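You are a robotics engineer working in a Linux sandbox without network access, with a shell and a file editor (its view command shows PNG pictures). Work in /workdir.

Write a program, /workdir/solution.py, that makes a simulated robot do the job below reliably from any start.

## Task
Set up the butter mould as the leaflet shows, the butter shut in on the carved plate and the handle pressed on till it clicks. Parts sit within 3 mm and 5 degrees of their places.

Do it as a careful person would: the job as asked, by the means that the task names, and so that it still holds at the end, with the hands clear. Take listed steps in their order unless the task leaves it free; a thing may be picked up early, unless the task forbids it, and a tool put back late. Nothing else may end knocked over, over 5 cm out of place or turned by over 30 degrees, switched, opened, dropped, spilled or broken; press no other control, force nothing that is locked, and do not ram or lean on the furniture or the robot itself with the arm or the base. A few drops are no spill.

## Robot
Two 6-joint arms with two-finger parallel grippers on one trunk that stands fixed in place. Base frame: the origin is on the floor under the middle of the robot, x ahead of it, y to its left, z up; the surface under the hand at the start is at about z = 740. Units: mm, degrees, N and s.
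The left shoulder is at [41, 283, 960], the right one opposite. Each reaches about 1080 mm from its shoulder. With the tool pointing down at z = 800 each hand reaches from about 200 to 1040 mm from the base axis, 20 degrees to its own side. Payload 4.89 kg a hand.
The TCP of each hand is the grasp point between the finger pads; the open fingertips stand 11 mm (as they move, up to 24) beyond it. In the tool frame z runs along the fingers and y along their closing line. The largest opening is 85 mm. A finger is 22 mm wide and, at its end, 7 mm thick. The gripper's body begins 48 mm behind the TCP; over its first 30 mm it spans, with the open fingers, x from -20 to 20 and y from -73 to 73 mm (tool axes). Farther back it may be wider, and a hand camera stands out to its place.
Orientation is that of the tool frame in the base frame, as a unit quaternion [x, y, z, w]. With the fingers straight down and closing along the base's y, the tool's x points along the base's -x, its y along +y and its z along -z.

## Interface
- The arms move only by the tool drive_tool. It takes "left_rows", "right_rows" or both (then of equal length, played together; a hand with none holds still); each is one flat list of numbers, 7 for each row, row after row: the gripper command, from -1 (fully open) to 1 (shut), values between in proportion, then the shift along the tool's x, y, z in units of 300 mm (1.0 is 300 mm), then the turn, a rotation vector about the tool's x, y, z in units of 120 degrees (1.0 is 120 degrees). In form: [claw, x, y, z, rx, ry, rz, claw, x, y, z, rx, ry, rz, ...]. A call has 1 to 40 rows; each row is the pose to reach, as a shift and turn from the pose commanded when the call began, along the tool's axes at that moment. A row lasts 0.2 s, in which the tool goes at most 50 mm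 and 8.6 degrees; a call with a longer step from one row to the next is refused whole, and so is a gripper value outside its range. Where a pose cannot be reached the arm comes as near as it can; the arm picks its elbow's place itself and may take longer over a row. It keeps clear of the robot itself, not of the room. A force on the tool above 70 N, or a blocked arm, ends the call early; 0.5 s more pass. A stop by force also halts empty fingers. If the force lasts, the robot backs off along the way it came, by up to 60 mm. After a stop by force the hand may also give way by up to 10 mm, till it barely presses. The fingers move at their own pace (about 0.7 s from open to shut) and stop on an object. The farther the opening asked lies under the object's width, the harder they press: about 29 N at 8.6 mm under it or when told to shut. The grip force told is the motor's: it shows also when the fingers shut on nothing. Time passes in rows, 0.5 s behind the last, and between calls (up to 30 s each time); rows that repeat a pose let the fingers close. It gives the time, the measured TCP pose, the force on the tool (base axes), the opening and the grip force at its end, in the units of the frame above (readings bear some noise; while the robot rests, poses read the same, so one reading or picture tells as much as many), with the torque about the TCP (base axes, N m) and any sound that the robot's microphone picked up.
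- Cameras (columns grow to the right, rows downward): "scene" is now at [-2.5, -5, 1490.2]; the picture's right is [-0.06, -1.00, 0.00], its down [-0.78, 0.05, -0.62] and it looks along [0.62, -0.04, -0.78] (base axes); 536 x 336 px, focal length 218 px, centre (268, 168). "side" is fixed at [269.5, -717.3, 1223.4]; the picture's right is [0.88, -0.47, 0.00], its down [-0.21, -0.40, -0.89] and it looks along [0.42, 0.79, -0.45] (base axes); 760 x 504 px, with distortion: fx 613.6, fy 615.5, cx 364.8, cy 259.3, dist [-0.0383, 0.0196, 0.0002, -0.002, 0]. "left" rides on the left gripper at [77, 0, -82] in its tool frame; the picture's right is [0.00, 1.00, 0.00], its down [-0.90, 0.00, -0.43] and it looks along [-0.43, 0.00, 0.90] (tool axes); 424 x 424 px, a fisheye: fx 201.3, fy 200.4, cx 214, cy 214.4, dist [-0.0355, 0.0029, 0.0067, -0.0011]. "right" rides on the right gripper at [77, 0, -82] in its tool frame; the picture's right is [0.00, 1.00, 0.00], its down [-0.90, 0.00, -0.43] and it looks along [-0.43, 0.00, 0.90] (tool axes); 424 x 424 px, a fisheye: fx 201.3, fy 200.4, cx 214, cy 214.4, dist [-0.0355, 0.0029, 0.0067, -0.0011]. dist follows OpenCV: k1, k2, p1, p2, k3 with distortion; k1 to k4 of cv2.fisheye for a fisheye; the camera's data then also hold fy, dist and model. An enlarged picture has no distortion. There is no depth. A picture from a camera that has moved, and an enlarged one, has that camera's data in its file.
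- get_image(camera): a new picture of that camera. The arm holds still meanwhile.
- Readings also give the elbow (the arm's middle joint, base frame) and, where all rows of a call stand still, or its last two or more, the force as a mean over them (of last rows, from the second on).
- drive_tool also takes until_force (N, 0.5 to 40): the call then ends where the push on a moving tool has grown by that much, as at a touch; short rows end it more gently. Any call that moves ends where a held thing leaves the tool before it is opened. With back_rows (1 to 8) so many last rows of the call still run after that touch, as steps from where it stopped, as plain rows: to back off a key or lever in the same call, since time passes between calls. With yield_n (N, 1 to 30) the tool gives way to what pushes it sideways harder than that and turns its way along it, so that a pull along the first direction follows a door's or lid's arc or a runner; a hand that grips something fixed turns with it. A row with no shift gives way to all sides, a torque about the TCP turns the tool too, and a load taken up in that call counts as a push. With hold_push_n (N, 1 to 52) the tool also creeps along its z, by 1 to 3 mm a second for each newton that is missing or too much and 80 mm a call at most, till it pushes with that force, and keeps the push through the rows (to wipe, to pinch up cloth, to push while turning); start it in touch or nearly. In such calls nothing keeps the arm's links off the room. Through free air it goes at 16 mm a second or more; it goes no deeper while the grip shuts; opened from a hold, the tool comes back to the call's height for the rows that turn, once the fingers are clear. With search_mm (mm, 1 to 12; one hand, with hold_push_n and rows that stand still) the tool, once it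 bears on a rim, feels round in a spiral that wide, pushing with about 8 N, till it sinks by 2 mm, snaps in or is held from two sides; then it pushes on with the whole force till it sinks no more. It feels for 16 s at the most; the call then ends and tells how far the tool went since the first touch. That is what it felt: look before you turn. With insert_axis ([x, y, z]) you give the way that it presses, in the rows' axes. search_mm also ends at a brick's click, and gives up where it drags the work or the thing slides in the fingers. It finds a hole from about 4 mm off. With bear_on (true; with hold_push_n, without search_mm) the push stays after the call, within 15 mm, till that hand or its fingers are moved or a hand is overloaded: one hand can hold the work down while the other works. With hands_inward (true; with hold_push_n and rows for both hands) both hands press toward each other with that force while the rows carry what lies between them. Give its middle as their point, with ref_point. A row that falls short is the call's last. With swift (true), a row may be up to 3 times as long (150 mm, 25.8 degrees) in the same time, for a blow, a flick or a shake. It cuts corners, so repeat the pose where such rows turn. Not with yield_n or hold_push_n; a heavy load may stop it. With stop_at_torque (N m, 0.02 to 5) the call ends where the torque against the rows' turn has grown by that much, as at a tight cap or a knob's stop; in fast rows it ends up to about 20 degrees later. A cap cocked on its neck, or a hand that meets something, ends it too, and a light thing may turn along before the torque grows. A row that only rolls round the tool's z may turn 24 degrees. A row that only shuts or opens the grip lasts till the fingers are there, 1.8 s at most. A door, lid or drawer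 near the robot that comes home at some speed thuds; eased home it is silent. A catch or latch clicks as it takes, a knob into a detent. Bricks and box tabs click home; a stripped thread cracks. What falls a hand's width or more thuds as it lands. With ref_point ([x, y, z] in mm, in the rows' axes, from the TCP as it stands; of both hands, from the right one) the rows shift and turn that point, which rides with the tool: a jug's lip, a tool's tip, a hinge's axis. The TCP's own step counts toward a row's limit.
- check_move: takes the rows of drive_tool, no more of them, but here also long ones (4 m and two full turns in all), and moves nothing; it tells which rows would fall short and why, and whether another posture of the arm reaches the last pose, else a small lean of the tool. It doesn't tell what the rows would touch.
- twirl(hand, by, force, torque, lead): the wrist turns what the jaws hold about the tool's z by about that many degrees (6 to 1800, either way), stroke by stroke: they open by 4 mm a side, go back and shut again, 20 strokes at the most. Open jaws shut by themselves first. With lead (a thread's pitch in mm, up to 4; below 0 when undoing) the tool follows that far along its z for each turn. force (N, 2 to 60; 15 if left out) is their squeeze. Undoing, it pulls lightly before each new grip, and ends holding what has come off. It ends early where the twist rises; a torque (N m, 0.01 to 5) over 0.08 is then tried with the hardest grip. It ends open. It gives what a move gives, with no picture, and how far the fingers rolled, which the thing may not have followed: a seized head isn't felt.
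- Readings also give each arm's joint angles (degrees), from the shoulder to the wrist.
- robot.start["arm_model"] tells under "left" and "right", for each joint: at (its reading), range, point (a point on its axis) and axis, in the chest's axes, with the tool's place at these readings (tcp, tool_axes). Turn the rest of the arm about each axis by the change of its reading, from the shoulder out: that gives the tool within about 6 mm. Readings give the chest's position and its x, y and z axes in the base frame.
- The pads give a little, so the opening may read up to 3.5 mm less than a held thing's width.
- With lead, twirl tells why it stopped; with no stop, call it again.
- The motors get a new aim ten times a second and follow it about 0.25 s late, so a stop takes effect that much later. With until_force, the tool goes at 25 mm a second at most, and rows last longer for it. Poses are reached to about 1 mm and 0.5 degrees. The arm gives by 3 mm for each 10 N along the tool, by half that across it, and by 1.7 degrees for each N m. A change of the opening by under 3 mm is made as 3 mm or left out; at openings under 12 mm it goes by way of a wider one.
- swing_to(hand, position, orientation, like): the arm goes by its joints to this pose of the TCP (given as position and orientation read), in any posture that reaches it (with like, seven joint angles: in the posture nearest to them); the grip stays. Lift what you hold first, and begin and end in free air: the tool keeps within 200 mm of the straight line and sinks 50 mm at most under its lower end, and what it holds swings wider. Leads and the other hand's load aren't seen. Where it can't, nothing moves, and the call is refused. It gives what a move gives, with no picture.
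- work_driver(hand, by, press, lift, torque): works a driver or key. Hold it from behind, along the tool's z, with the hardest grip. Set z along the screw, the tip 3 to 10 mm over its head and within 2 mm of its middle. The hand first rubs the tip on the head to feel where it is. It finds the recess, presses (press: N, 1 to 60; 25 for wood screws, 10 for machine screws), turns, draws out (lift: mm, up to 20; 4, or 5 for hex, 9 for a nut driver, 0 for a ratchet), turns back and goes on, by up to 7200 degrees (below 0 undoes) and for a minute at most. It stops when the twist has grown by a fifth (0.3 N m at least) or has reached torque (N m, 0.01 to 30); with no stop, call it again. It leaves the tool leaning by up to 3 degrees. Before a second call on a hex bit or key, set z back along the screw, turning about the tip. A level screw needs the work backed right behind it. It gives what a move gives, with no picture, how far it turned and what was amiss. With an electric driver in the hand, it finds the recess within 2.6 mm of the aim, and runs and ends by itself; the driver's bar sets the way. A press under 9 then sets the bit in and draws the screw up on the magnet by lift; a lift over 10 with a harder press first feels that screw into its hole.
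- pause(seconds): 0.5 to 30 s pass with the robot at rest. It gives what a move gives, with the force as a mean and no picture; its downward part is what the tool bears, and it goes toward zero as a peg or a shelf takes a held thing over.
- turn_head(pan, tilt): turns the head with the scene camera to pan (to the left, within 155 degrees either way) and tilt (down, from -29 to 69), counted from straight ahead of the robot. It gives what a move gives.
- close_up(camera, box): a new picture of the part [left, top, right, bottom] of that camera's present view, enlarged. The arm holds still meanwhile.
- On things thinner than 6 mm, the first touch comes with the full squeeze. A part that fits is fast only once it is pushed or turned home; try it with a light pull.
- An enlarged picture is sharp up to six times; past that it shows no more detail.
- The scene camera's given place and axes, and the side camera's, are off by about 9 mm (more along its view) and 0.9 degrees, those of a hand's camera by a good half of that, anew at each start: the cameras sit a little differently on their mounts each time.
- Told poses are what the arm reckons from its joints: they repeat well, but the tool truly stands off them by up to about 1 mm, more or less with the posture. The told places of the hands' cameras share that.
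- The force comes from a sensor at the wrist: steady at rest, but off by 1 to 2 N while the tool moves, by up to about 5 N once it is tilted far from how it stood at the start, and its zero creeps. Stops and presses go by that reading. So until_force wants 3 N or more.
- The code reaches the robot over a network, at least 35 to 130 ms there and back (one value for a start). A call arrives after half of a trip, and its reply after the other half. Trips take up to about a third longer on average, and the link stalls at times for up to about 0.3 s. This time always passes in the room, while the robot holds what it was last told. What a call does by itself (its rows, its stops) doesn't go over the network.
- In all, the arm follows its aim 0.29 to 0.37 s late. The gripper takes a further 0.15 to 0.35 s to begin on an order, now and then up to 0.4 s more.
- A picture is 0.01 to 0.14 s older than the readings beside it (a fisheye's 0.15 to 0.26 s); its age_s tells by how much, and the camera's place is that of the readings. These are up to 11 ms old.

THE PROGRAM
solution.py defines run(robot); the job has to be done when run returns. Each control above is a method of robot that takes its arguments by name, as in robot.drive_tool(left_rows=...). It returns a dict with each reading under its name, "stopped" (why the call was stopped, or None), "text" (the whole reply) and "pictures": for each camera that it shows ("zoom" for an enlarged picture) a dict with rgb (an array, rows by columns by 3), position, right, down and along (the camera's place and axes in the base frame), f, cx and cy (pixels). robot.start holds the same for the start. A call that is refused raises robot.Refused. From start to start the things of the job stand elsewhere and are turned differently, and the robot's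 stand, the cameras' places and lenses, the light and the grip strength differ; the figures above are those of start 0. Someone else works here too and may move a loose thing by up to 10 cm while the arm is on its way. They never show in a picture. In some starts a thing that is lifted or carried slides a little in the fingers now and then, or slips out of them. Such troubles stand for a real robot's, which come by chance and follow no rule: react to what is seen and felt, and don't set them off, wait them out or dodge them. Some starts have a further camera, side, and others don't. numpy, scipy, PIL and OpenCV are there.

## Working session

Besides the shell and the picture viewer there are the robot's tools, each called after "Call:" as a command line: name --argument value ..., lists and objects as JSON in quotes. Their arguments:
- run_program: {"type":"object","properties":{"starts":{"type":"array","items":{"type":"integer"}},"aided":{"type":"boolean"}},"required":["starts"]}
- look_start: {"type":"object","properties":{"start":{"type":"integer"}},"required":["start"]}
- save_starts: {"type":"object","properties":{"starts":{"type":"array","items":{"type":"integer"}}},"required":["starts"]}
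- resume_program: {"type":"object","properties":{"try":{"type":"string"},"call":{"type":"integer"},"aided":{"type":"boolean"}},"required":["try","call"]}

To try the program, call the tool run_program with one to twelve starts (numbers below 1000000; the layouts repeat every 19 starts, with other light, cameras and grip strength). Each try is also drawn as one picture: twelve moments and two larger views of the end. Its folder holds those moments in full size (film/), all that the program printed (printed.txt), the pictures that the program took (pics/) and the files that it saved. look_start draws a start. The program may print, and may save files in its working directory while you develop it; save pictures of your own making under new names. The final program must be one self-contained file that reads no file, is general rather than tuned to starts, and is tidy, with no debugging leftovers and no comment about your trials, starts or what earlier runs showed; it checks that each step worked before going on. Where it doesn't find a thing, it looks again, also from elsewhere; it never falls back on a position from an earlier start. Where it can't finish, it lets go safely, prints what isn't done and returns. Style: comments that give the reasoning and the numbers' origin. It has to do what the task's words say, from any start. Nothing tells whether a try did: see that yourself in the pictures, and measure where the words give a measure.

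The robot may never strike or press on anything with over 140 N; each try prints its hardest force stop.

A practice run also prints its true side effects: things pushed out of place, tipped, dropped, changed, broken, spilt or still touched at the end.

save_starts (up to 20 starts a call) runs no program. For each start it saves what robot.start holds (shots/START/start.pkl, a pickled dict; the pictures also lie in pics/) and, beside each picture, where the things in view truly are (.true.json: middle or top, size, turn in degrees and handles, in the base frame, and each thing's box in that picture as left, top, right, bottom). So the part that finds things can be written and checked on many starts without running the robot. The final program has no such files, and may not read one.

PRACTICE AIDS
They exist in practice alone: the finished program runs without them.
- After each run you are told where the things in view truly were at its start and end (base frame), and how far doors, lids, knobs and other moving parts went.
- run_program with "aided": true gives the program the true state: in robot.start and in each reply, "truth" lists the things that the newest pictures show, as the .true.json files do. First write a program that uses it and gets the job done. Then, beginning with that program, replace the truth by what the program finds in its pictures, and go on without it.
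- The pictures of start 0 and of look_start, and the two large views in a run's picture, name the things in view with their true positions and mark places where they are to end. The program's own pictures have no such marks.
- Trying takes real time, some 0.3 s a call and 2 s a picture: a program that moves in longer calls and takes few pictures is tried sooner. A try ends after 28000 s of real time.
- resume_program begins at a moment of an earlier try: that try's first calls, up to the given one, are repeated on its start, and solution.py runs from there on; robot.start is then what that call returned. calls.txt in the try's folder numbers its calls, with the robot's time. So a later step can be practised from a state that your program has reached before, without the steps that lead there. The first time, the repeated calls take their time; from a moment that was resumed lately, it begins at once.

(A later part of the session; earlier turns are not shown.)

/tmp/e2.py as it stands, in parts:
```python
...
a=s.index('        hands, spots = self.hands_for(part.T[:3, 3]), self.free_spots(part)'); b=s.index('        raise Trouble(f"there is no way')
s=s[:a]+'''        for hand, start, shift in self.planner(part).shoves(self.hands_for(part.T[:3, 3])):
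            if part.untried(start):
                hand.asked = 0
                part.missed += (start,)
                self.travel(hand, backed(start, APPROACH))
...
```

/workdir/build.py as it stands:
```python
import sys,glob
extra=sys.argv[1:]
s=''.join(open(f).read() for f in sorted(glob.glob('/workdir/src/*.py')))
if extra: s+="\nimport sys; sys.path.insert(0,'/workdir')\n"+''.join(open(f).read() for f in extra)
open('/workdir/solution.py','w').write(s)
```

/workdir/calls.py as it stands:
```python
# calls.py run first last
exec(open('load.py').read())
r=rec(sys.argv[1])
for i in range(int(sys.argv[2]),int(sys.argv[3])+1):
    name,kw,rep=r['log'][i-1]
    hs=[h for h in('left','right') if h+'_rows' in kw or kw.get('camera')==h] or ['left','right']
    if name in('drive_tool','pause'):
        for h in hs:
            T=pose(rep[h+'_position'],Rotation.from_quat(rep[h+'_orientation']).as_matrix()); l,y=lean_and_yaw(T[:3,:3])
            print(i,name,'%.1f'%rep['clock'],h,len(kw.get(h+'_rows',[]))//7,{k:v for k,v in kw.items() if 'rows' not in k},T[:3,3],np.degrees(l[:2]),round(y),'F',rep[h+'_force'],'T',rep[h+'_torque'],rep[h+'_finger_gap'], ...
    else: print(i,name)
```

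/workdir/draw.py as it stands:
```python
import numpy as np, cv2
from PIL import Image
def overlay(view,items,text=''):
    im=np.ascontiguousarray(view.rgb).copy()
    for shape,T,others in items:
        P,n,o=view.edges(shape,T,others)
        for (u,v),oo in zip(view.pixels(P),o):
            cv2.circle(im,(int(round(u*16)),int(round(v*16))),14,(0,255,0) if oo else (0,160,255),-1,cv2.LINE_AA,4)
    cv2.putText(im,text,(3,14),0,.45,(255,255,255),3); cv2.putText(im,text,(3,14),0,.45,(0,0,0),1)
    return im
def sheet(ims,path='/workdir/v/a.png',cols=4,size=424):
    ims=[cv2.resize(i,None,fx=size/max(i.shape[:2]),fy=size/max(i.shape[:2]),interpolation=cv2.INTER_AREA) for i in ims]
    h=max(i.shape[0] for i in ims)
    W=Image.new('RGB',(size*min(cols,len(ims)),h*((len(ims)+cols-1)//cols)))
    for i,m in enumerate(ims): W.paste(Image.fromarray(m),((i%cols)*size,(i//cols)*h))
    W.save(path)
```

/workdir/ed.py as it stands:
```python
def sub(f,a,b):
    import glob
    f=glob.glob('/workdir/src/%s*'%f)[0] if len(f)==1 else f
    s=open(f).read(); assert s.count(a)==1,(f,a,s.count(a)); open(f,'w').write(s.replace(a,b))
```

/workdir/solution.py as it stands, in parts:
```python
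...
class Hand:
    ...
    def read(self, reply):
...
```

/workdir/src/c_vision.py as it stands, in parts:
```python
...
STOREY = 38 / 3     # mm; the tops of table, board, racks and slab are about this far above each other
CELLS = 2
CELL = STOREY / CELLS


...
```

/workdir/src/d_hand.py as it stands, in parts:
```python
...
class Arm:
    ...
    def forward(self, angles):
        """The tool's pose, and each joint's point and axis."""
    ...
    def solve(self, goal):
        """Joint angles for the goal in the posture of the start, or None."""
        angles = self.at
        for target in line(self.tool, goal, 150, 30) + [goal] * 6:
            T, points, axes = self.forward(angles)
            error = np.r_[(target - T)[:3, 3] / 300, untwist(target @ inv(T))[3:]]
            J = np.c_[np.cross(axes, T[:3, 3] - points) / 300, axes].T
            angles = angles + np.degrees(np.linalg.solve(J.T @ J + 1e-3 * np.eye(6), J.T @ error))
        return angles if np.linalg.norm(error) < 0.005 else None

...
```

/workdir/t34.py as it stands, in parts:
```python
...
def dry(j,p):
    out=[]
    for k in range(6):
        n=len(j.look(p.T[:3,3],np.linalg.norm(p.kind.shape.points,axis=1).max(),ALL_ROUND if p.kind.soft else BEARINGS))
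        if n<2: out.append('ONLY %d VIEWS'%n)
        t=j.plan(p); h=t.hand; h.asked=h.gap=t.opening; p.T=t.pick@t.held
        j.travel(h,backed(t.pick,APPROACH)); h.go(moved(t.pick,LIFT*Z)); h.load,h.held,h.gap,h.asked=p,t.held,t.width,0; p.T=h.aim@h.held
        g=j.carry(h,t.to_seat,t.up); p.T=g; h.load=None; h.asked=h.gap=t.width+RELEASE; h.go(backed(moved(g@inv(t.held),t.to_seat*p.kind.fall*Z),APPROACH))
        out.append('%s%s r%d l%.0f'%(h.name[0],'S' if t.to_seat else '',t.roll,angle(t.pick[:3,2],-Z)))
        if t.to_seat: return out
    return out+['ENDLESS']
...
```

```bash
cd /workdir; sed -i 's/t=j.plan(p); h=t.hand; h.asked=h.gap=t.opening; p.T=t.pick@t.held$/t=j.plan(p); h=t.hand; h.asked=h.gap=t.opening; p.T=p.home=t.pick@t.held/' t34.py; (timeout 570 python3 t34.py 78 25 > /tmp/a.txt 2>&1 & timeout 570 python3 t34.py 77 25 > /tmp/b.txt 2>&1; wait); cat /tmp/a.txt /tmp/b.txt
```

```text
3 handle [1031.2 -193.8 761.0 0.0 0.0 35.1] rel [ 246. -144.] ['rS r0 l18'] 24s
5 butter [974.4 -159.7 757.0 0.0 -0.0 95.0] rel [ 239. -260.] ['r r-8 l8', 'rS r0 l0'] 9s
8 handle [848.3 -236.0 769.7 0.0 76.0 -124.5] rel [ 163. -186.] ['r r0 l16', 'rS r0 l0'] 2s
5 butter [973.8 -163.2 757.0 0.0 0.0 78.5] rel [ 239. -263.] ['r r-8 l10', 'rS r0 l0'] 8s
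8 handle [858.7 -244.8 769.7 0.0 76.0 -112.1] rel [ 174. -195.] ['r r0 l22', 'rS r0 l0'] 2s
Traceback (most recent call last):
  File "/workdir/t34.py", line 49, in <module>
    try: o=dry(j,p)
           ~~~^^^^^
  File "/workdir/t34.py", line 14, in dry
    t=j.plan(p); h=t.hand; h.asked=h.gap=t.opening; p.T=p.home=t.pick@t.held
                   ^^^^^^
AttributeError: 'NoneType' object has no attribute 'hand'
14 handle [927.9 -107.4 761.0 180.0 0.0 -51.7] rel [ 243. -107.] ['r r0 l42', 'rS r0 l58'] 3s
14 handle [930.0 -185.8 761.0 180.0 0.0 -13.4] rel [ 245. -186.] ['r r0 l42', 'rS r0 l58'] 3s
8 handle [870.5 -188.6 769.7 0.0 76.0 -115.8] rel [ 185. -139.] ['r r0 l22', 'rS r0 l0'] 3s
8 handle [921.7 -265.0 757.7 -0.0 76.0 -124.5] rel [ 237. -215.] ['r r0 l2', 'r r0 l16', 'rS r0 l0'] 8s
18 handle [556.4 124.4 761.0 -180.0 0.0 153.6] rel [-179.   24.] ['r r0 l42', 'lS r0 l58'] 2s
8 handle [819.5 -229.7 769.7 -0.0 76.0 -80.9] rel [ 134. -180.] ['r r0 l28', 'rS r0 l0'] 3s
14 handle [920.4 -88.9 761.0 180.0 0.0 -42.2] rel [235. -89.] ['r r0 l42', 'rS r0 l58'] 4s
```

```bash
cd /workdir; cat src/a_geometry.py src/b_things.py
```

```text
import copy
import itertools
from contextlib import suppress
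from dataclasses import dataclass
from functools import cache, cached_property

import cv2
import numpy as np
from scipy.spatial import ConvexHull, cKDTree
from scipy.spatial.transform import Rotation

# ---------------------------------------------------------------- poses (4 x 4, mm)

X, Y, Z = np.eye(3)
DOWN = np.diag([-1.0, 1.0, -1.0])        # fingers down, closing along y, camera toward the robot
inv = np.linalg.inv


def turn(axis, degrees):
    return Rotation.from_rotvec(np.radians(degrees) * np.asarray(axis, float)).as_matrix()


def pose(p=(0, 0, 0), R=np.eye(3)):
    T = np.eye(4)
    T[:3, :3], T[:3, 3] = R, p
    return T


def twist(x):
    """The pose for a shift (mm) and a rotation vector (radians)."""
    return pose(x[:3], Rotation.from_rotvec(x[3:]).as_matrix())


def untwist(T):
    return np.r_[T[:3, 3], Rotation.from_matrix(T[:3, :3]).as_rotvec()]


def moved(T, shift):
    return pose(shift) @ T


def backed(tool, distance):
    return tool @ pose((0, 0, -distance))


def apply(T, points):
    return np.asarray(points, float) @ T[:3, :3].T + T[:3, 3]


def into(T, points):
    """Base-frame points in the frame of this pose."""
    return (points - T[:3, 3]) @ T[:3, :3]


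def unit(v):
    return v / (np.linalg.norm(v, axis=-1, keepdims=True) + 1e-12)


def dot(a, b):
    return np.einsum("...i,...i", a, b)


def angle(a, b):
    return np.degrees(np.arccos(np.clip(unit(a) @ unit(b), -1, 1)))


def apart(A, B):
    """Distance (mm) and angle (degrees) between two poses."""
    x = untwist(inv(A) @ B)
    return np.linalg.norm(x[:3]), np.degrees(np.linalg.norm(x[3:]))


def swing(a, b):
    """The least rotation that takes direction a to direction b."""
    axis = np.cross(a, b)
    if np.linalg.norm(axis) < 1e-9:
        axis = np.cross(a, X if abs(a[0]) < 0.9 else Y)
    return turn(unit(axis), angle(a, b))


def tool_down(yaw=0.0, pitch=0.0):
    """Tool axes; a negative pitch leans the hand away from its camera, which then rides on top."""
    return turn(Z, yaw) @ DOWN @ turn(Y, -pitch)


def lean_and_yaw(R):
    """Splits tool axes into a lean from the vertical (rotation vector) and a yaw (degrees)."""
    lean = swing(-Z, R[:, 2])
    flat = lean.T @ R @ DOWN
    return Rotation.from_matrix(lean).as_rotvec(), np.degrees(np.arctan2(flat[1, 0], flat[0, 0]))


def yaw_of(tool):
    return lean_and_yaw(tool[:3, :3])[1]


def line(start, goal, step=45.0, degrees=8.0):
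    """Tool poses along a straight line. The yaw never wraps, which keeps the wrist off its stops."""
    (lean0, yaw0), (lean1, yaw1) = lean_and_yaw(start[:3, :3]), lean_and_yaw(goal[:3, :3])
    shift = goal[:3, 3] - start[:3, 3]
    turning = np.degrees(np.linalg.norm(lean1 - lean0)) + abs(yaw1 - yaw0)
    count = int(np.ceil(max(np.linalg.norm(shift) / step, turning / degrees, 1)))
    return [pose(start[:3, 3] + t * shift, Rotation.from_rotvec(lean0 + t * (lean1 - lean0)).as_matrix()
                 @ tool_down(yaw0 + t * (yaw1 - yaw0))) for t in np.arange(1, count + 1) / count]


def grid(*axes):
    return np.stack(np.meshgrid(*axes, indexing="ij"), -1).reshape(-1, len(axes))


# ---------------------------------------------------------------- shapes

def block(low, high):
    """A convex solid as outward normals and offsets."""
    return np.vstack([np.eye(3), -np.eye(3)]), np.r_[high, np.negative(low)].astype(float)


def wire(low, high, spacing=7.0):
    """Points along the twelve edges of a block."""
    runs = [np.linspace(a, b, int((b - a) / spacing) + 2) for a, b in zip(low, high)]
    return np.vstack([grid(*(run if i == axis else run[[0, -1]] for i, run in enumerate(runs)))
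                      for axis in range(3)])


class Shape:
    """A thing's edges, as samples to look for in pictures, and the convex solids that it fills."""

    def __init__(self, spacing=4.0):
        self.samples = np.zeros((0, 14))     # point, direction, both faces' normals, rounding, smooth
        self.solids, self.lengths, self.spacing = [], [], spacing

    @property
    def points(self):
        return self.samples[:, :3]

    @cached_property
    def core(self):
        """A lattice of points well inside the thing."""
        low, high = self.points.min(0), self.points.max(0)
        lattice = grid(*(np.linspace(a + 3, b - 3, int((b - a) / 6) + 2) for a, b in zip(low, high)))
        return lattice[depth_in([(self, np.eye(4))], lattice) > 2]

    @cached_property
    def hull(self):
        return self.points[ConvexHull(self.points).vertices]

    def around(self, T, margin):
        """The corners of a box about the thing, larger by this margin."""
        return apply(T, grid(*zip(self.points.min(0) - margin, self.points.max(0) + margin)))

    def edge(self, a, b, n1, n2, rounding=0.0, smooth=False):
        a, b = np.array(a, float), np.array(b, float)
        # A wall seen edge-on is placed by its short cross edges alone, so these get more samples.
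        length = np.linalg.norm(b - a)
        count = max(5 if length > 9 else 1, round(length / (2.5 if smooth else self.spacing)))
        rows = [np.r_[a + (b - a) * (i + 1) / (count + 1), unit(b - a), n1, n2, rounding, smooth]
                for i in range(count)]
        self.samples = np.vstack([self.samples, rows])
        self.lengths += [length / count] * count

    def prism(self, outline, width, rounding):
        """Edges of an anticlockwise outline in x and z, drawn out to this width along y."""
        corners = np.array([(x, 0, z) for x, z in outline], float)
        normals = unit(np.cross(Y, np.roll(corners, -1, 0) - corners))
        half = Y * width / 2
        for i, a in enumerate(corners):
            b = corners[(i + 1) % len(corners)]
            for side in (-1, 1):
                self.edge(a + side * half, b + side * half, normals[i], side * Y, rounding)
            square = np.cross(normals[i - 1], normals[i])[1] < -0.9       # hollows and chamfers are sharp
            self.edge(a - half, a + half, normals[i - 1], normals[i], rounding * square)
        return self

    def box(self, length, width, foot, top, rounding):
        x = length / 2
        self.solids.append(block((-x, -width / 2, foot), (x, width / 2, top)))
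        return self.prism([(-x, foot), (x, foot), (x, top), (-x, top)], width, rounding)

    def lathe(self, profile, sides=40):
        """A turned body about z from its (radius, z) profile, listed from the foot up."""
        profile = np.array(profile, float)
        steps = np.diff(profile, axis=0)
        slopes = np.vstack([(0, -1), unit(np.c_[steps[:, 1], -steps[:, 0]]), (0, 1)])
        spokes = [turn(Z, a)[:, 0] for a in np.arange(2 * sides) * 180 / sides]

        def at(pair, k):
            return pair[0] * spokes[k % (2 * sides)] + pair[1] * Z

        for i, ring in enumerate(profile):
            for k in range(0, 2 * sides, 2):
                if slopes[i][0] * slopes[i + 1][1] > slopes[i][1] * slopes[i + 1][0]:
                    self.edge(at(ring, k - 1), at(ring, k + 1), at(slopes[i], k), at(slopes[i + 1], k))
                if i:
                    self.edge(at(profile[i - 1], k), at(ring, k), at(slopes[i], k - 1),
                              at(slopes[i], k + 1), smooth=True)
            if i and steps[i - 1][1] > 0:
                normals = np.array([at(slopes[i], k) for k in range(0, 2 * sides, 4)] + [Z, -Z])
                self.solids.append((normals, np.r_[np.full(sides // 2, slopes[i] @ ring),
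                                                   ring[1], -profile[i - 1][1]]))
        return self


def wall(length, height, slot_at, slots_up):
    """A 10 mm board with two chamfered slots, 11 mm wide and 28 mm deep, in its top or bottom edge."""
    x, z = length / 2, height / 2
    a, b, floor, c = slot_at + 5.5, slot_at - 5.5, z - 28, 1.5
    half = np.array([(x, -z), (x, z), (a + c, z), (a, z - c), (a, floor), (b, floor), (b, z - c), (b - c, z)])
    outline = np.vstack([half, half[::-1] * (-1, 1)])
    sign = 1 if slots_up else -1
    shape = Shape().prism(sign * outline, 10, 0.8)
    for x0, x1, z0, z1 in ((-x, x, -z, floor), (-x, -a, floor, z), (-b, b, floor, z), (a, x, floor, z)):
        z0, z1 = sorted((sign * z0, sign * z1))
        shape.solids.append(block((x0, -5, z0), (x1, 5, z1)))
    return shape


def depth_in(things, points):
    """How deep each point lies in any of these (shape, pose) things; outside it is negative."""
    depth = np.full(len(points), -1e3)
    for shape, T in things:
        local = into(T, points).T
        for normals, offsets in shape.solids:
            depth = np.maximum(depth, (offsets[:, None] - normals @ local).min(0))
    return depth


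def hidden(things, points, eye, grow):
    """Which points these (shape, pose) things, grown by so many mm, hide from the eye."""
    result = np.zeros(len(points), bool)
    for shape, T in things:
        start = into(T, points).T
        ray = into(T, eye)[:, None] - start
        for normals, offsets in shape.solids:
            rate = normals @ ray + 1e-9
            cross = (offsets[:, None] + grow - normals @ start) / rate
            result |= np.where(rate < 0, cross, 0).max(0) < np.where(rate > 0, cross, 1).min(0)
    return result


# ---------------------------------------------------------------- the things, by their measured sizes

def tip_reach(gap):
    """How far the fingertips stand beyond the TCP; measured by touching a flat top."""
    return np.interp(gap, (0, 25, 38, 46, 60, 85), (24, 23.8, 22.5, 21.6, 18.8, 10.8))


@cache
def gripper(gap, camera=True):
    """The hand in its own frame, a little oversize: fingertips, linkages, body, wrist and camera."""
    tip, half = tip_reach(gap), gap / 2
    span = 64 + 9 * gap / 85
    blocks = [((-20, -12, -78), (20, 12, -56))]
    blocks += [((-x, -y, -200), (x, y, -78)) for x, y in ((52, 22), (42, 42), (22, 52))]
    for side in (-1, 1):
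        for x, inner, outer, z0, z1 in ((11, half, half + 8, tip - 14, tip),
                                        (11, half, half + 14, tip - 38, tip - 14),
                                        (19, max(half - 6, min(half, 10)), min(half + 38, span), -48, tip - 36),
                                        (20, 12, span, -78, -48)):
            y0, y1 = sorted((side * inner, side * outer))
            blocks.append(((-x, y0, z0), (x, y1, z1)))
    if camera:
        blocks.append(((40, -25, -135), (102, 25, -74)))
    shape = Shape()
    shape.solids = [block(*corners) for corners in blocks]
    shape.samples = np.vstack([wire(*corners) for corners in blocks])
    return shape


def butter(width):
    return Shape().box(89, width, -17, 17, 2.8)


def cuts(*corners):
    """These blocks and their mirror images across x = 0."""
    shape = Shape()
    shape.solids = [(normals * (side, 1, 1), offsets)
                    for normals, offsets in itertools.starmap(block, corners) for side in (-1, 1)]
    return shape


# The slab's frame is the middle of its top, with the grooves along y and x away from the robot.
SLAB = Shape().box(125, 180, -26, 0, 0)
BOARD_Z, TABLE_Z = -26, -38
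PLATE = Shape().box(90, 46, -1, 9, 0.8).box(60, 24, -9, -1, 0.8)
SIDE = wall(150, 68, 51, True)
END = wall(104, 56, 29, False)
BUTTER = butter(45)
PRESSER = Shape().box(90, 46, -19, 3, 1.5).lathe([(6, 3), (6, 17.5), (4.5, 19)], 20)
HANDLE = Shape().lathe([(13, -21), (13, -3), (19, 4), (19, 15), (12, 21)])


@dataclass(frozen=True)
class Grip:
    """A pair of faces to hold a part by. The closing axis is its y, turned about x and then about z."""
    width: int
    about_x: int = 0
    about_z: int = 0
    middle: int = 0      # the place of the faces' middle along that axis


class Kind:
    """A kind of part. Its frame: x along its length, y across it, z up as it sits in the mould.

    colour: ranges of log(red / green), log(blue / green) and log(green), against the slab's white.
    rests: for each way that it can lie on a flat top, the direction in its frame that then points up.
    entry: how far above its seat it first meets the mould; fall: how far above it may be let go."""

    def __init__(self, name, shape, colour, rests, grips=(), entry=0, fall=0):
        self.name, self.shape, self.colour, self.rests = name, shape, colour, rests
        self.grips, self.entry, self.fall = grips, entry, fall
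        self.soft, self.round = shape is BUTTER, shape is HANDLE
        # The rotations that leave it as it was; a round part's in steps.
        spins = [turn(Z, a) for a in range(0, 360, 15 if self.round else 180)]
        self.likenesses = spins + [R @ turn(X, 180) for R in spins if self.soft]

    def degrees(self, A, B):
        """The angle between two poses of it, as far as it shows."""
        if self.round:
            return angle(A[:3, 2], B[:3, 2])
        cosine = max(np.trace(A[:3, :3].T @ B[:3, :3] @ R) - 1 for R in self.likenesses) / 2
        return np.degrees(np.arccos(np.clip(cosine, -1, 1)))

    def alike(self, A, B, distance, degrees):
        return np.linalg.norm((A - B)[:3, 3]) < distance and self.degrees(A, B) < degrees


WHITE = ((-0.12, 0.12), (-0.15, 0.15), (-0.5, 0.5))
BEECH = ((0.15, 0.33), (-0.58, -0.28), (-1.3, -0.1))
CHERRY = ((0.3, 0.55), (-0.7, -0.28), (-1.8, -0.4))
YELLOW = ((0.0, 0.12), (-0.75, -0.35), (-0.7, 0.3))

MARBLE_SLAB = Kind("slab", SLAB, WHITE, [Z])
CARVED_PLATE = Kind("carved plate", PLATE, CHERRY, [Z, -Z, X, Y],
                    [Grip(46), Grip(10, 90, middle=4), Grip(18, 90)], entry=8)
LONG_SIDE = Kind("long side", SIDE, BEECH, [Z, -Z, X, Y], [Grip(10), Grip(68, 90)], entry=12)
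SHORT_END = Kind("short end", END, CHERRY, [Z, -Z, X, Y], [Grip(10), Grip(56, 90)], entry=56)
# The fingers don't fit between the walls, so butter and presser slide the last bit down between them.
# Where the butter lies tilted, with an edge in the air, it can also be taken across its diagonal.
BUTTER_PAT = Kind("butter", BUTTER, YELLOW, [Z, X, Y],
                  [Grip(45), Grip(34, 90), Grip(53, 37), Grip(53, -37)], entry=46, fall=29)
# Overturned, the presser leans on its peg and a long or a short edge. The peg can be gripped from any side,
# which helps where the hand has no room across the presser.
MOULD_PRESSER = Kind("presser", PRESSER, BEECH, [Z, X, Y, turn(X, 136)[2], turn(Y, 157)[2]],
                     [Grip(46), Grip(22, 90, middle=-8), *(Grip(12, about_z=a) for a in (0, 45, 90, 135))],
                     entry=12, fall=4)
# On its side the handle lies on the rims of its foot and its head, 14 degrees off the level.
PRESSER_HANDLE = Kind("handle", HANDLE, CHERRY, [Z, -Z, turn(Y, 76)[2]], [Grip(38), Grip(26)], entry=16)

# The leaflet's steps in its order, with each part's seat in the slab's frame.
ALONG = turn(Z, 90)
STEPS = [(CARVED_PLATE, pose((0, 0, 1), ALONG)),
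         (LONG_SIDE, pose((29, 0, 22), ALONG)), (LONG_SIDE, pose((-29, 0, 22), ALONG)),
         (SHORT_END, pose((0, -51, 28))), (SHORT_END, pose((0, 51, 28))),
         (BUTTER_PAT, pose((0, 0, 27), ALONG)),
         (MOULD_PRESSER, pose((0, 0, 63), ALONG)),
         (PRESSER_HANDLE, pose((0, 0, 87)))]

# What stands about the mould and is only to be kept clear of. Each has its frame on the table top.
TABLE = Shape(500).box(3000, 3000, -50, 0, 0)
BOARD = Shape(8).box(300, 600, 0, 12, 0)
COUNTER = Shape(8).box(608, 608, 0, 164, 0)
LEAFLET = Shape(8).prism([(0, 0), (182, 0), (182, 260)], 420, 0)
LEAFLET.solids = [(np.array([unit(np.array([-260, 0, 182])), X, Y, -Y, -Z]), np.array([0, 182, 210, 210, 0]))]
# In the board's frame: its two racks, and in their slots the walls in the order of the steps.
RACKS = {Shape().box(108, 172, 12, 24, 0): pose((-60, 200, 0)), Shape().box(108, 126, 12, 24, 0): pose((65, 200, 0))}
# The grooves and the pocket in the slab, and the slots in the racks.
HOLLOWS = {SLAB: cuts(((22, -77, -12), (36, 77, 9)), ((0, -32, -8), (14, 32, 9))),
           **{rack: cuts(((23, -half, 12), (37, half, 33))) for rack, half in zip(RACKS, (78, 55))}}
SLOTS = [pose((x, 200, 12 + z), ALONG) for x, z in ((-30, 34), (-90, 34), (35, 28), (95, 28))]
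```

```bash
cd /workdir; python3 build.py; awk 'length>120{print FILENAME": "FNR": "length}' src/*.py; python3 - <<'EOF'
import ast,re,collections
s=open('solution.py').read()
t=ast.parse(s)
names=set()
for n in ast.walk(t):
    if isinstance(n,(ast.FunctionDef,ast.ClassDef)): names.add(n.name)
for n in t.body:
    if isinstance(n,ast.Assign):
        for x in ast.walk(n.targets[0]):
            if isinstance(x,ast.Name): names.add(x.id)
    if isinstance(n,(ast.Import,ast.ImportFrom)): names|={a.name for a in n.names}
for n in ast.walk(t):
    if isinstance(n,ast.Attribute) and isinstance(n.ctx,ast.Store): names.add(n.attr)
for n in sorted(names):
    c=len(re.findall(r'\b'+re.escape(n)+r'\b',s))
    if c<2: print('unused',n)
# unused locals / params
for f in ast.walk(t):
    if isinstance(f,ast.FunctionDef):
        st={x.id for x in ast.walk(f) if isinstance(x,ast.Name) and isinstance(x.ctx,ast.Store)}|{a.arg for a in f.args.args}
        ld={x.id for x in ast.walk(f) if isinstance(x,ast.Name) and isinstance(x.ctx,ast.Load)}
        if st-ld-{'_','self'}: print(f.name,st-ld-{'_','self'})
print(len(s.splitlines()))
EOF
```

```text
unused numpy
knuckles {'T'}
1839
```

```bash
cd /workdir; PYTHONPATH=. python3 - <<'EOF'
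from ed import sub
sub('d','''                T, points, axes = self.forward(angles)
                wrist =''','''                _, points, axes = self.forward(angles)
                wrist =''')
sub('c','''CELLS = 2
CELL = STOREY / CELLS
''','''CELLS = 2           # to a storey; rounded to these, a pose is within the 4 mm that home_in can make up for
CELL = STOREY / CELLS
''')
s=open('src/a_geometry.py').read()
doc='''"""Sets up the butter mould as its leaflet shows: the carved plate, two long sides, two short ends, the butter,
the presser, and the handle, which is pressed on till it clicks.

Every thing has an edge model, which is fitted to pictures of the hands' cameras. The slab comes first, and also
serves to find how these cameras sit on their mounts. Each part is then looked at, taken, seen in the fingers,
lowered by sight and touch, and looked at again in its seat. One that has been moved or has slipped out is
sought anew, and turned over or pushed free if need be. Units are mm, degrees and N."""

'''
open('src/a_geometry.py','w').write(doc+s)
EOF
cp -r src src_v9; python3 build.py devrun.py
```

```text
(no output)
```

Call:
run_program --starts '[1001,1002,1003,1004,1005,1006]'

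```text
start 1001: the program ran to its end; ended at 546 s after 291 calls; force stops 0; side effects: none; picture: runs/047_start1001/film.png
truly, at the start (base frame, mm): carved plate middle [916.0, -208.0, 761.0], turned 125.0 degrees; long mould side middle [745.0, 200.0, 786.0], turned -90.0 degrees; short mould end middle [870.0, 200.0, 780.0], turned -90.0 degrees; long mould side middle [805.0, 200.0, 786.0], turned -90.0 degrees; short mould end middle [930.0, 200.0, 780.0], turned -90.0 degrees; cold butter pat middle [788.0, -168.0, 769.0], turned -152.0 degrees; mould presser middle [921.0, 22.0, 771.0], turned -109.0 degrees; presser handle middle [548.0, -165.0, 758.0], turned -104.0 degrees; grooved marble slab middle [785.0, 0.0, 765.0], turned -90.0 degrees; butter board middle [835.0, 0.0, 752.0], turned -90.0 degrees
truly, at the end (base frame, mm): carved plate middle [786.0, 0.0, 779.0], turned 90.0 degrees; long mould side middle [756.0, 0.0, 800.0], turned -90.0 degrees; short mould end middle [785.0, -51.0, 806.0], turned 0.0 degrees; long mould side middle [814.0, 0.0, 800.0], turned -90.0 degrees; short mould end middle [785.0, 51.0, 806.0], turned 0.0 degrees; cold butter pat middle [785.0, 0.0, 805.0], turned -90.0 degrees; mould presser middle [786.0, -1.0, 841.0], turned -90.0 degrees; presser handle middle [786.0, -1.0, 865.0], turned 178.0 degrees
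truly, parts that move: linen top drawer slides from 0 (shut) to 230 (open) mm: 0 at the start, 0 to 0 on the way, 0 at the end
The mould is set up and the handle has clicked.

start 1002: the program ran to its end; ended at 590 s after 304 calls; force stops 0; side effects: none; picture: runs/047_start1002/film.png
truly, at the start (base frame, mm): carved plate middle [559.0, -248.0, 751.0], turned -117.0 degrees; long mould side middle [645.0, 200.0, 786.0], turned -90.0 degrees; short mould end middle [770.0, 200.0, 780.0], turned -90.0 degrees; long mould side middle [705.0, 200.0, 786.0], turned -90.0 degrees; short mould end middle [830.0, 200.0, 780.0], turned -90.0 degrees; cold butter pat middle [713.0, -164.0, 769.0], turned 60.0 degrees; mould presser middle [802.0, 2.0, 771.0], turned 78.0 degrees; presser handle middle [957.0, -132.0, 761.0], turned 144.0 degrees; grooved marble slab middle [685.0, 0.0, 765.0], turned -90.0 degrees
truly, at the end (base frame, mm): carved plate middle [685.0, 0.0, 779.0], turned -90.0 degrees; long mould side middle [656.0, 0.0, 800.0], turned -90.0 degrees; short mould end middle [685.0, -51.0, 806.0], turned 0.0 degrees; long mould side middle [714.0, 0.0, 800.0], turned -90.0 degrees; short mould end middle [685.0, 50.0, 806.0], turned 0.0 degrees; cold butter pat middle [684.0, 0.0, 805.0], turned 90.0 degrees; mould presser middle [686.0, 0.0, 841.0], turned 90.0 degrees; presser handle middle [686.0, 0.0, 865.0], turned -146.0 degrees
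The mould is set up and the handle has clicked.

start 1003: the program ran to its end; ended at 37 s after 24 calls; force stops 0; side effects: none; picture: runs/047_start1003/film.png
truly, at the start (base frame, mm): carved plate middle [507.0, -316.0, 761.0], turned 46.0 degrees; long mould side middle [545.0, 150.0, 786.0], turned -90.0 degrees; short mould end middle [670.0, 150.0, 780.0], turned -90.0 degrees; long mould side middle [605.0, 150.0, 786.0], turned -90.0 degrees; short mould end middle [730.0, 150.0, 780.0], turned -90.0 degrees; cold butter pat middle [617.0, -297.0, 769.0], turned 51.0 degrees; mould presser middle [553.0, -194.0, 771.0], turned -164.0 degrees; presser handle middle [763.0, -153.0, 773.0], turned -117.0 degrees; grooved marble slab middle [585.0, -50.0, 765.0], turned -90.0 degrees; butter board middle [635.0, -50.0, 752.0], turned -90.0 degrees; linen top drawer middle [784.0, -665.0, 754.0], slid to 0.0 (shut 0.0, open 230.0)
truly, at the end (base frame, mm): carved plate middle [507.0, -316.0, 761.0], turned 46.0 degrees; long mould side middle [545.0, 150.0, 786.0], turned -90.0 degrees; short mould end middle [670.0, 150.0, 780.0], turned -90.0 degrees; long mould side middle [605.0, 150.0, 786.0], turned -90.0 degrees; short mould end middle [730.0, 150.0, 780.0], turned -90.0 degrees; cold butter pat middle [617.0, -297.0, 769.0], turned 51.0 degrees; mould presser middle [553.0, -194.0, 771.0], turned -164.0 degrees; presser handle middle [763.0, -153.0, 773.0], turned -117.0 degrees
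truly, parts that move: linen top drawer slides from 0 (shut) to 230 (open) mm: 0 at the start, 0 to 0 on the way, 0 at the end
Stopping, as the slab was not found.
Not done: the carved plate is not in its seat; the long side is not in its seat; the long side is not in its seat; the short end is not in its seat; the short end is not in its seat; the butter is not in its seat; the presser is not in its seat; the handle is not in its seat; the handle is not pressed on.

start 1004: the program ran to its end; ended at 712 s after 364 calls; force stops 0; side effects: none; picture: runs/047_start1004/film.png
truly, at the start (base frame, mm): carved plate middle [977.0, -222.0, 761.0], turned 81.0 degrees; long mould side middle [745.0, 150.0, 786.0], turned -90.0 degrees; short mould end middle [870.0, 150.0, 780.0], turned -90.0 degrees; long mould side middle [805.0, 150.0, 786.0], turned -90.0 degrees; short mould end middle [930.0, 150.0, 780.0], turned -90.0 degrees; cold butter pat middle [856.0, -217.0, 769.0], turned -34.0 degrees; mould presser middle [728.0, -244.0, 771.0], turned 7.0 degrees; presser handle middle [828.0, -323.0, 773.0], turned 119.0 degrees; grooved marble slab middle [785.0, -50.0, 765.0], turned -90.0 degrees; butter board middle [835.0, -50.0, 752.0], turned -90.0 degrees
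truly, at the end (base frame, mm): carved plate middle [785.0, -50.0, 779.0], turned 90.0 degrees; long mould side middle [756.0, -50.0, 800.0], turned -90.0 degrees; short mould end middle [785.0, -101.0, 806.0], turned 0.0 degrees; long mould side middle [814.0, -50.0, 800.0], turned -90.0 degrees; short mould end middle [785.0, 1.0, 806.0], turned -180.0 degrees; cold butter pat middle [784.0, -48.0, 805.0], turned -90.0 degrees; mould presser middle [786.0, -49.0, 841.0], turned 90.0 degrees; presser handle middle [786.0, -49.0, 865.0], turned 129.0 degrees
truly, parts that move: linen top drawer slides from 0 (shut) to 230 (open) mm: 0 at the start, 0 to 0 on the way, 0 at the end; linen second drawer slides from 0 (shut) to 230 (open) mm: -0 at the start, -0 to -0 on the way, -0 at the end
Looking again, as the long side slipped out of the fingers.
Looking again, as the left hand could not get to its place.
Looking again, as the short end slipped out of the fingers.
The mould is set up and the handle has clicked.

start 1005: the program ran to its end; ended at 524 s after 288 calls; force stops 0; side effects: none; picture: runs/047_start1005/film.png
truly, at the start (base frame, mm): carved plate middle [511.0, -186.0, 751.0], turned 114.0 degrees; long mould side middle [595.0, 150.0, 786.0], turned -90.0 degrees; short mould end middle [720.0, 150.0, 780.0], turned -90.0 degrees; long mould side middle [655.0, 150.0, 786.0], turned -90.0 degrees; short mould end middle [780.0, 150.0, 780.0], turned -90.0 degrees; cold butter pat middle [631.0, -193.0, 769.0], turned 178.0 degrees; mould presser middle [824.0, -166.0, 771.0], turned 12.0 degrees; presser handle middle [855.0, 73.0, 761.0], turned 174.0 degrees; grooved marble slab middle [635.0, -50.0,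 765.0], turned -90.0 degrees; butter board middle [685.0, -50.0, 752.0], turned -90.0 degrees; linen top drawer middle [834.0, -665.0, 754.0], slid to 0.0 (shut 0.0, open 230.0)
truly, at the end (base frame, mm): carved plate middle [635.0, -50.0, 779.0], turned 90.0 degrees; long mould side middle [606.0, -50.0, 800.0], turned -90.0 degrees; short mould end middle [635.0, -101.0, 806.0], turned 180.0 degrees; long mould side middle [664.0, -50.0, 800.0], turned -90.0 degrees; short mould end middle [635.0, 1.0, 806.0], turned 180.0 degrees; cold butter pat middle [634.0, -50.0, 805.0], turned 90.0 degrees; mould presser middle [635.0, -51.0, 841.0], turned 90.0 degrees; presser handle middle [635.0, -51.0, 865.0], turned 171.0 degrees
truly, parts that move: linen top drawer slides from 0 (shut) to 230 (open) mm: 0 at the start, 0 to 0 on the way, 0 at the end
The mould is set up and the handle has clicked.

start 1006: the program ran to its end; ended at 742 s after 380 calls; force stops 0; side effects: none; picture: runs/047_start1006/film.png
truly, at the start (base frame, mm): carved plate middle [702.0, -169.0, 761.0], turned -101.0 degrees; long mould side middle [695.0, 300.0, 786.0], turned -90.0 degrees; short mould end middle [820.0, 300.0, 780.0], turned -90.0 degrees; long mould side middle [755.0, 300.0, 786.0], turned -90.0 degrees; short mould end middle [880.0, 300.0, 780.0], turned -90.0 degrees; cold butter pat middle [584.0, -70.0, 757.0], turned -149.0 degrees; mould presser middle [865.0, -107.0, 771.0], turned -73.0 degrees; presser handle middle [571.0, 97.0, 761.0], turned -31.0 degrees; grooved marble slab middle [735.0, 100.0, 765.0], turned -90.0 degrees; butter board middle [785.0, 100.0, 752.0], turned -90.0 degrees
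truly, at the end (base frame, mm): carved plate middle [736.0, 100.0, 779.0], turned -90.0 degrees; long mould side middle [706.0, 100.0, 800.0], turned -90.0 degrees; short mould end middle [735.0, 48.0, 806.0], turned 180.0 degrees; long mould side middle [764.0, 99.0, 800.0], turned -90.0 degrees; short mould end middle [735.0, 150.0, 806.0], turned 180.0 degrees; cold butter pat middle [736.0, 99.0, 805.0], turned -90.0 degrees; mould presser middle [735.0, 100.0, 841.0], turned -90.0 degrees; presser handle middle [735.0, 100.0, 865.0], turned 98.0 degrees
truly, parts that move: linen top drawer slides from 0 (shut) to 230 (open) mm: 0 at the start, 0 to 0 on the way, 0 at the end
Looking again, as the short end slipped out of the fingers.
Looking again, as the presser is no longer where it was.
Looking again, as the handle slipped out of the fingers.
The mould is set up and the handle has clicked.
```

```bash
cd /workdir; ls runs/047_start1003/pics | grep png; cat runs/047_start1003/log.txt; python3 calls.py 047_start1003 0 30 | cut -c1-200; python3 - <<'EOF'
from load import *
import glob
fs=sorted(glob.glob('runs/047_start1003/pics/*.png'))
sheet([np.array(Image.open(f).convert('RGB')) for f in fs],cols=4)
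print(fs)
EOF
```

```text
000_left.png
000_right.png
000_scene.png
000_side.png
004_scene.png
006_zoom.png
008_scene.png
010_zoom.png
012_scene.png
014_zoom.png
017_zoom.png
019_zoom.png
022_zoom.png
024_scene.png
026_zoom.png
 19    28 calibrate right False [0.0 0.0 0.0 0.0 0.0 -0.0] slab [537.7 -21.9 778.0 0.0 0.0 0.6] white None cpu 0
0 drive_tool 37.4 right 11 {} [ 450.4 -399.8 1100.6] [-0.    0.11] 0 F [0.1, 0.0, -0.4] T [-0.01, 0.03, 0.01] 85.1 0.0 
1 drive_tool 2.8 left 10 {} [ 449.8  400.1 1100. ] [-0.11 -0.  ] 0 F [0.3, -0.5, -0.1] T [0.07, 0.06, -0.03] 85.1 0.0 
2 drive_tool 5.2 right 8 {} [ 449.6 -400.1 1099.4] [ 0. -0.] 0 F [0.6, -0.6, -0.1] T [0.07, 0.07, 0.0] 85.1 0.0 
3 get_image
4 drive_tool 8.5 right 11 {} [ 522.2  -58.  1020.3] [  0.05 -15.06] 0 F [0.5, -0.6, -0.1] T [0.1, 0.04, 0.01] 85.1 0.0 
5 close_up
6 turn_head
7 get_image
8 drive_tool 11.8 right 4 {} [ 516.3  -57.7 1020.3] [ -0.16 -15.06] 0 F [0.3, -0.5, 0.3] T [0.09, 0.03, 0.02] 85.1 0.0 
9 close_up
10 turn_head
11 get_image
12 drive_tool 15.4 right 4 {} [ 528.8  -44.7 1020.2] [  0.03 -15.06] 0 F [-0.1, -0.8, -0.1] T [0.1, -0.04, 0.03] 85.1 0.1 
13 close_up
14 drive_tool 19.7 right 17 {} [515.6 -17.7 862.6] [24.26  6.55] -75 F [0.7, -0.6, 0.6] T [0.06, 0.1, 0.04] 85.1 0.0 
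15 close_up
16 drive_tool 24.0 right 17 {} [600.1 -22.6 874.5] [  0.11 -12.05] 0 F [-0.2, -0.3, 0.4] T [0.06, -0.02, 0.01] 85.1 0.1 
17 close_up
18 drive_tool 27.9 right 15 {} [532.4  28.7 894.8] [11.53 -3.17] 75 F [0.7, -0.5, 0.1] T [0.07, 0.09, 0.01] 85.1 0.0 
19 close_up
20 turn_head
21 get_image
22 drive_tool 34.2 right 15 {} [ 522.1  -64.6 1020.2] [  0.13 -15.06] 0 F [0.2, 0.0, -0.1] T [0.01, 0.01, 0.0] 85.1 0.0 
23 close_up
24 drive_tool 37.4 right 11 {} [ 450.4 -399.8 1100.6] [-0.    0.11] 0 F [0.1, 0.0, -0.4] T [-0.01, 0.03, 0.01] 85.1 0.0 
['runs/047_start1003/pics/000_left.png', 'runs/047_start1003/pics/000_right.png', 'runs/047_start1003/pics/000_scene.png', 'runs/047_start1003/pics/000_side.png', 'runs/047_start1003/pics/004_scene.png', 'runs/047_start1003/pics/006_zoom.png', 'runs/047_start1003/pics/008_scene.png', 'runs/047_start1003/pics/010_zoom.png', 'runs/047_start1003/pics/012_scene.png', 'runs/047_start1003/pics/014_zoom.png', 'runs/047_start1003/pics/017_zoom.png', 'runs/047_start1003/pics/019_zoom.png', 'runs/047_start1003/pics/022_zoom.png', 'runs/047_start1003/pics/024_scene.png', 'runs/047_start1003/pics/026_zoom.png']Traceback (most recent call last):
  File "/workdir/calls.py", line 5, in <module>
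    name,kw,rep=r['log'][i-1]
                ~~~~~~~~^^^^^
IndexError: list index out of range
```

View /workdir/v/a.png

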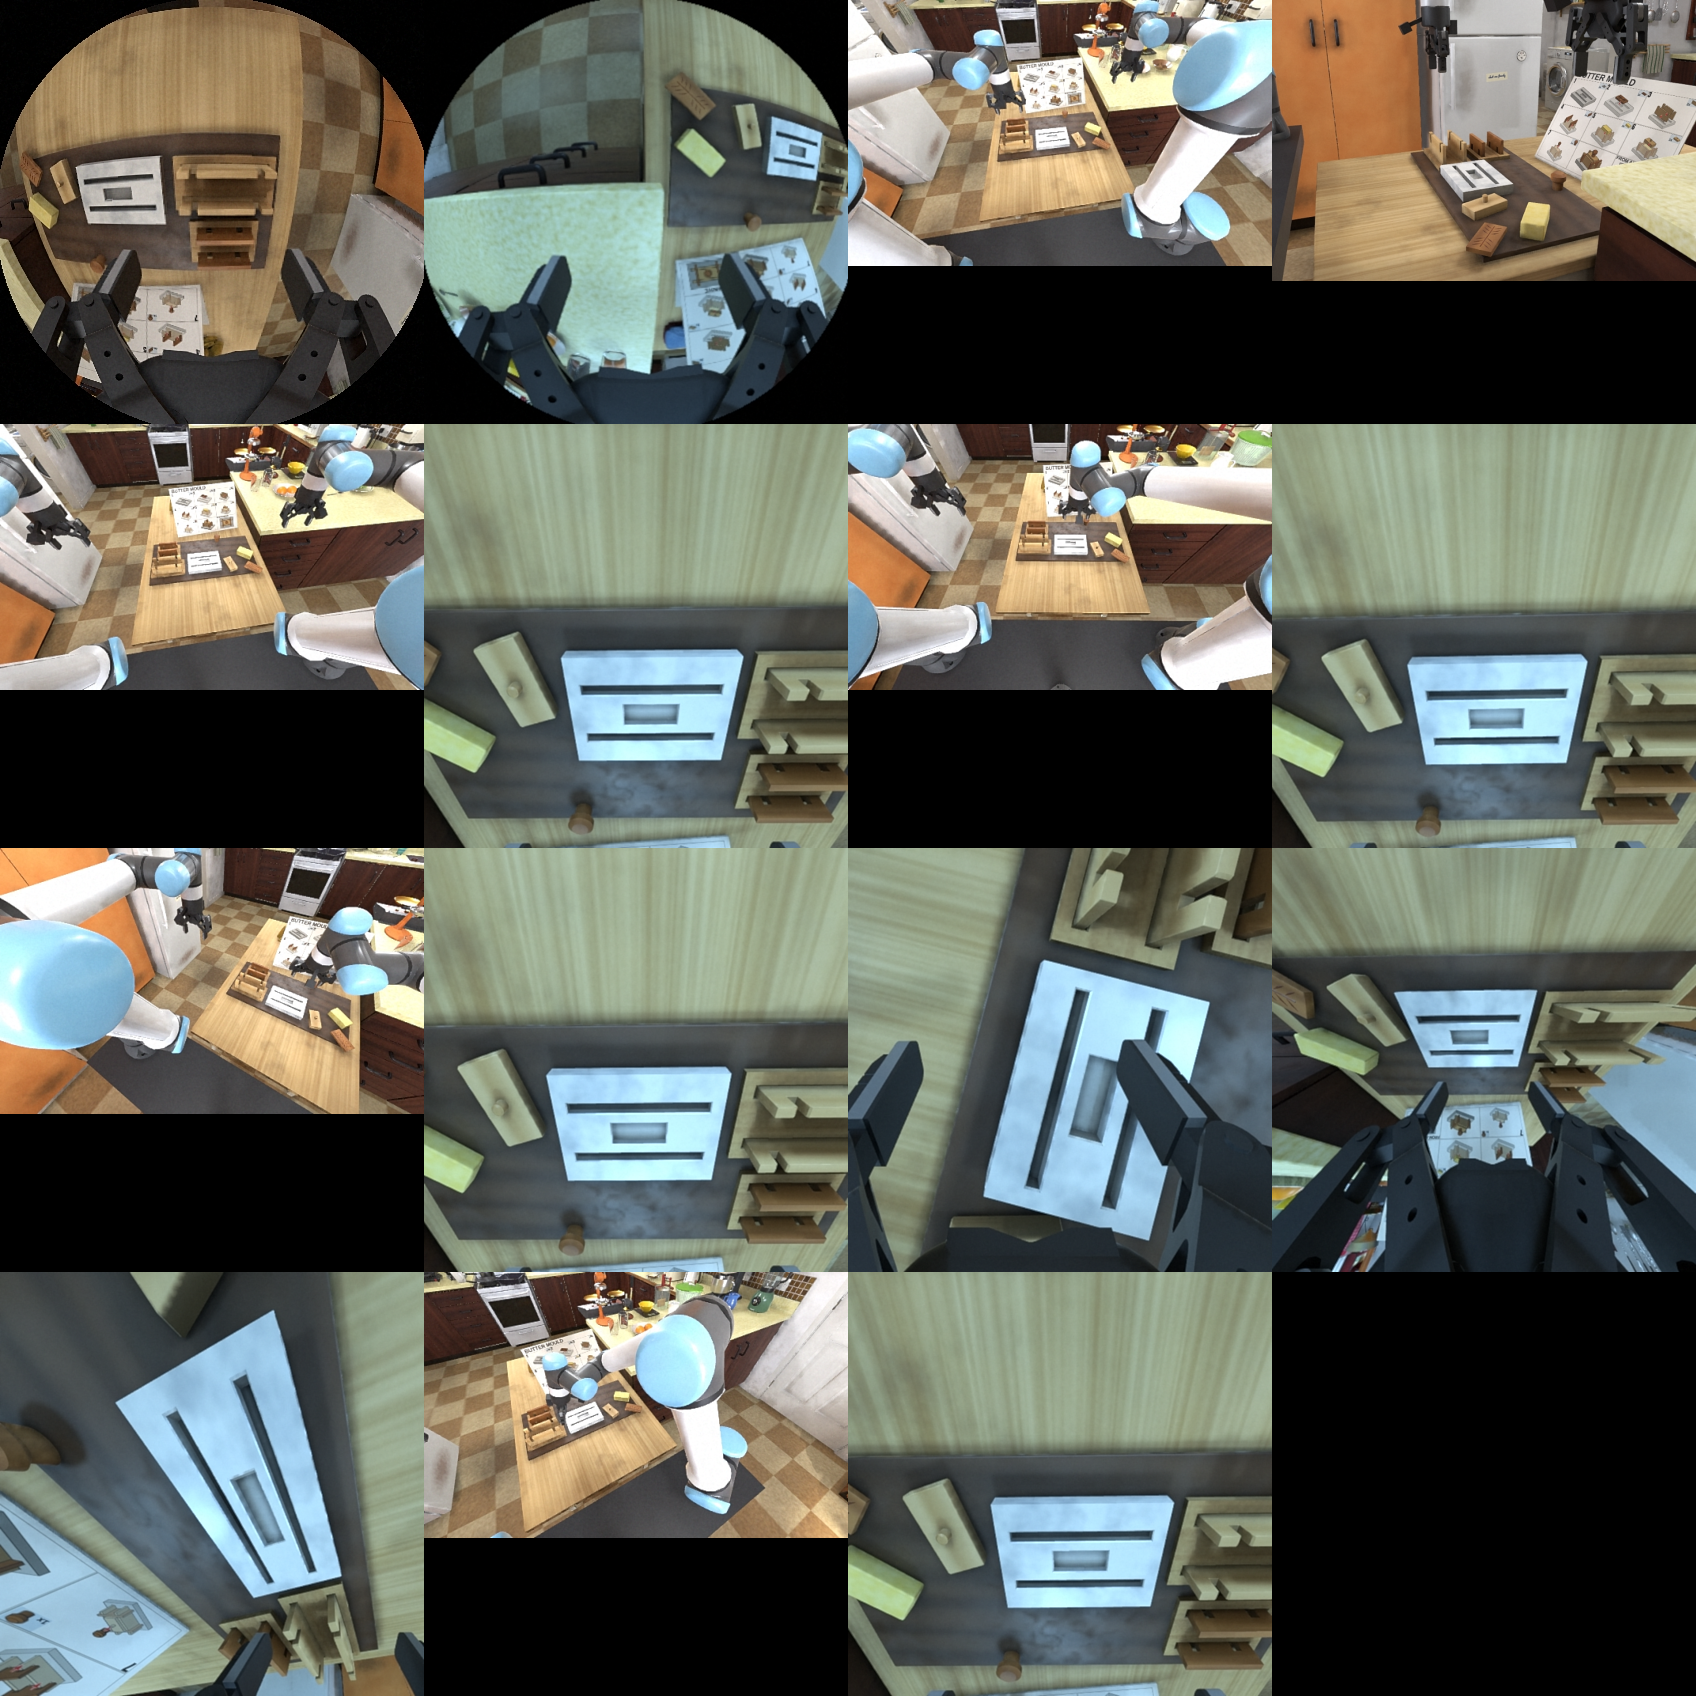

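Call:
save_starts --starts '[2000,2001,2002,2003,2004,2005,2006,2007,2008,2009,2010,2011,2012,2013,2014,2015,2016,2017,2018,1003]'

```text
shots/2000: start.pkl, pics/000_scene.true.json, pics/000_right.true.json, pics/000_left.true.json, pics/000_side.true.json
shots/2001: start.pkl, pics/000_scene.true.json, pics/000_right.true.json, pics/000_left.true.json, pics/000_side.true.json
shots/2002: start.pkl, pics/000_scene.true.json, pics/000_right.true.json, pics/000_left.true.json, pics/000_side.true.json
shots/2003: start.pkl, pics/000_scene.true.json, pics/000_right.true.json, pics/000_left.true.json, pics/000_side.true.json
shots/2004: start.pkl, pics/000_scene.true.json, pics/000_right.true.json, pics/000_left.true.json, pics/000_side.true.json
shots/2005: start.pkl, pics/000_scene.true.json, pics/000_right.true.json, pics/000_left.true.json, pics/000_side.true.json
shots/2006: start.pkl, pics/000_scene.true.json, pics/000_right.true.json, pics/000_left.true.json, pics/000_side.true.json
shots/2007: start.pkl, pics/000_scene.true.json, pics/000_right.true.json, pics/000_left.true.json, pics/000_side.true.json
shots/2008: start.pkl, pics/000_scene.true.json, pics/000_right.true.json, pics/000_left.true.json, pics/000_side.true.json
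shots/2009: start.pkl, pics/000_scene.true.json, pics/000_right.true.json, pics/000_left.true.json, pics/000_side.true.json
shots/2010: start.pkl, pics/000_scene.true.json, pics/000_right.true.json, pics/000_left.true.json, pics/000_side.true.json
shots/2011: start.pkl, pics/000_scene.true.json, pics/000_right.true.json, pics/000_left.true.json, pics/000_side.true.json
shots/2012: start.pkl, pics/000_scene.true.json, pics/000_right.true.json, pics/000_left.true.json, pics/000_side.true.json
shots/2013: start.pkl, pics/000_scene.true.json, pics/000_right.true.json, pics/000_left.true.json, pics/000_side.true.json
shots/2014: start.pkl, pics/000_scene.true.json, pics/000_right.true.json, pics/000_left.true.json, pics/000_side.true.json
shots/2015: start.pkl, pics/000_scene.true.json, pics/000_right.true.json, pics/000_left.true.json, pics/000_side.true.json
shots/2016: start.pkl, pics/000_scene.true.json, pics/000_right.true.json, pics/000_left.true.json, pics/000_side.true.json
shots/2017: start.pkl, pics/000_scene.true.json, pics/000_right.true.json, pics/000_left.true.json, pics/000_side.true.json
shots/2018: start.pkl, pics/000_scene.true.json, pics/000_right.true.json, pics/000_left.true.json, pics/000_side.true.json
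shots/1003: start.pkl, pics/000_scene.true.json, pics/000_right.true.json, pics/000_left.true.json, pics/000_side.true.json
```

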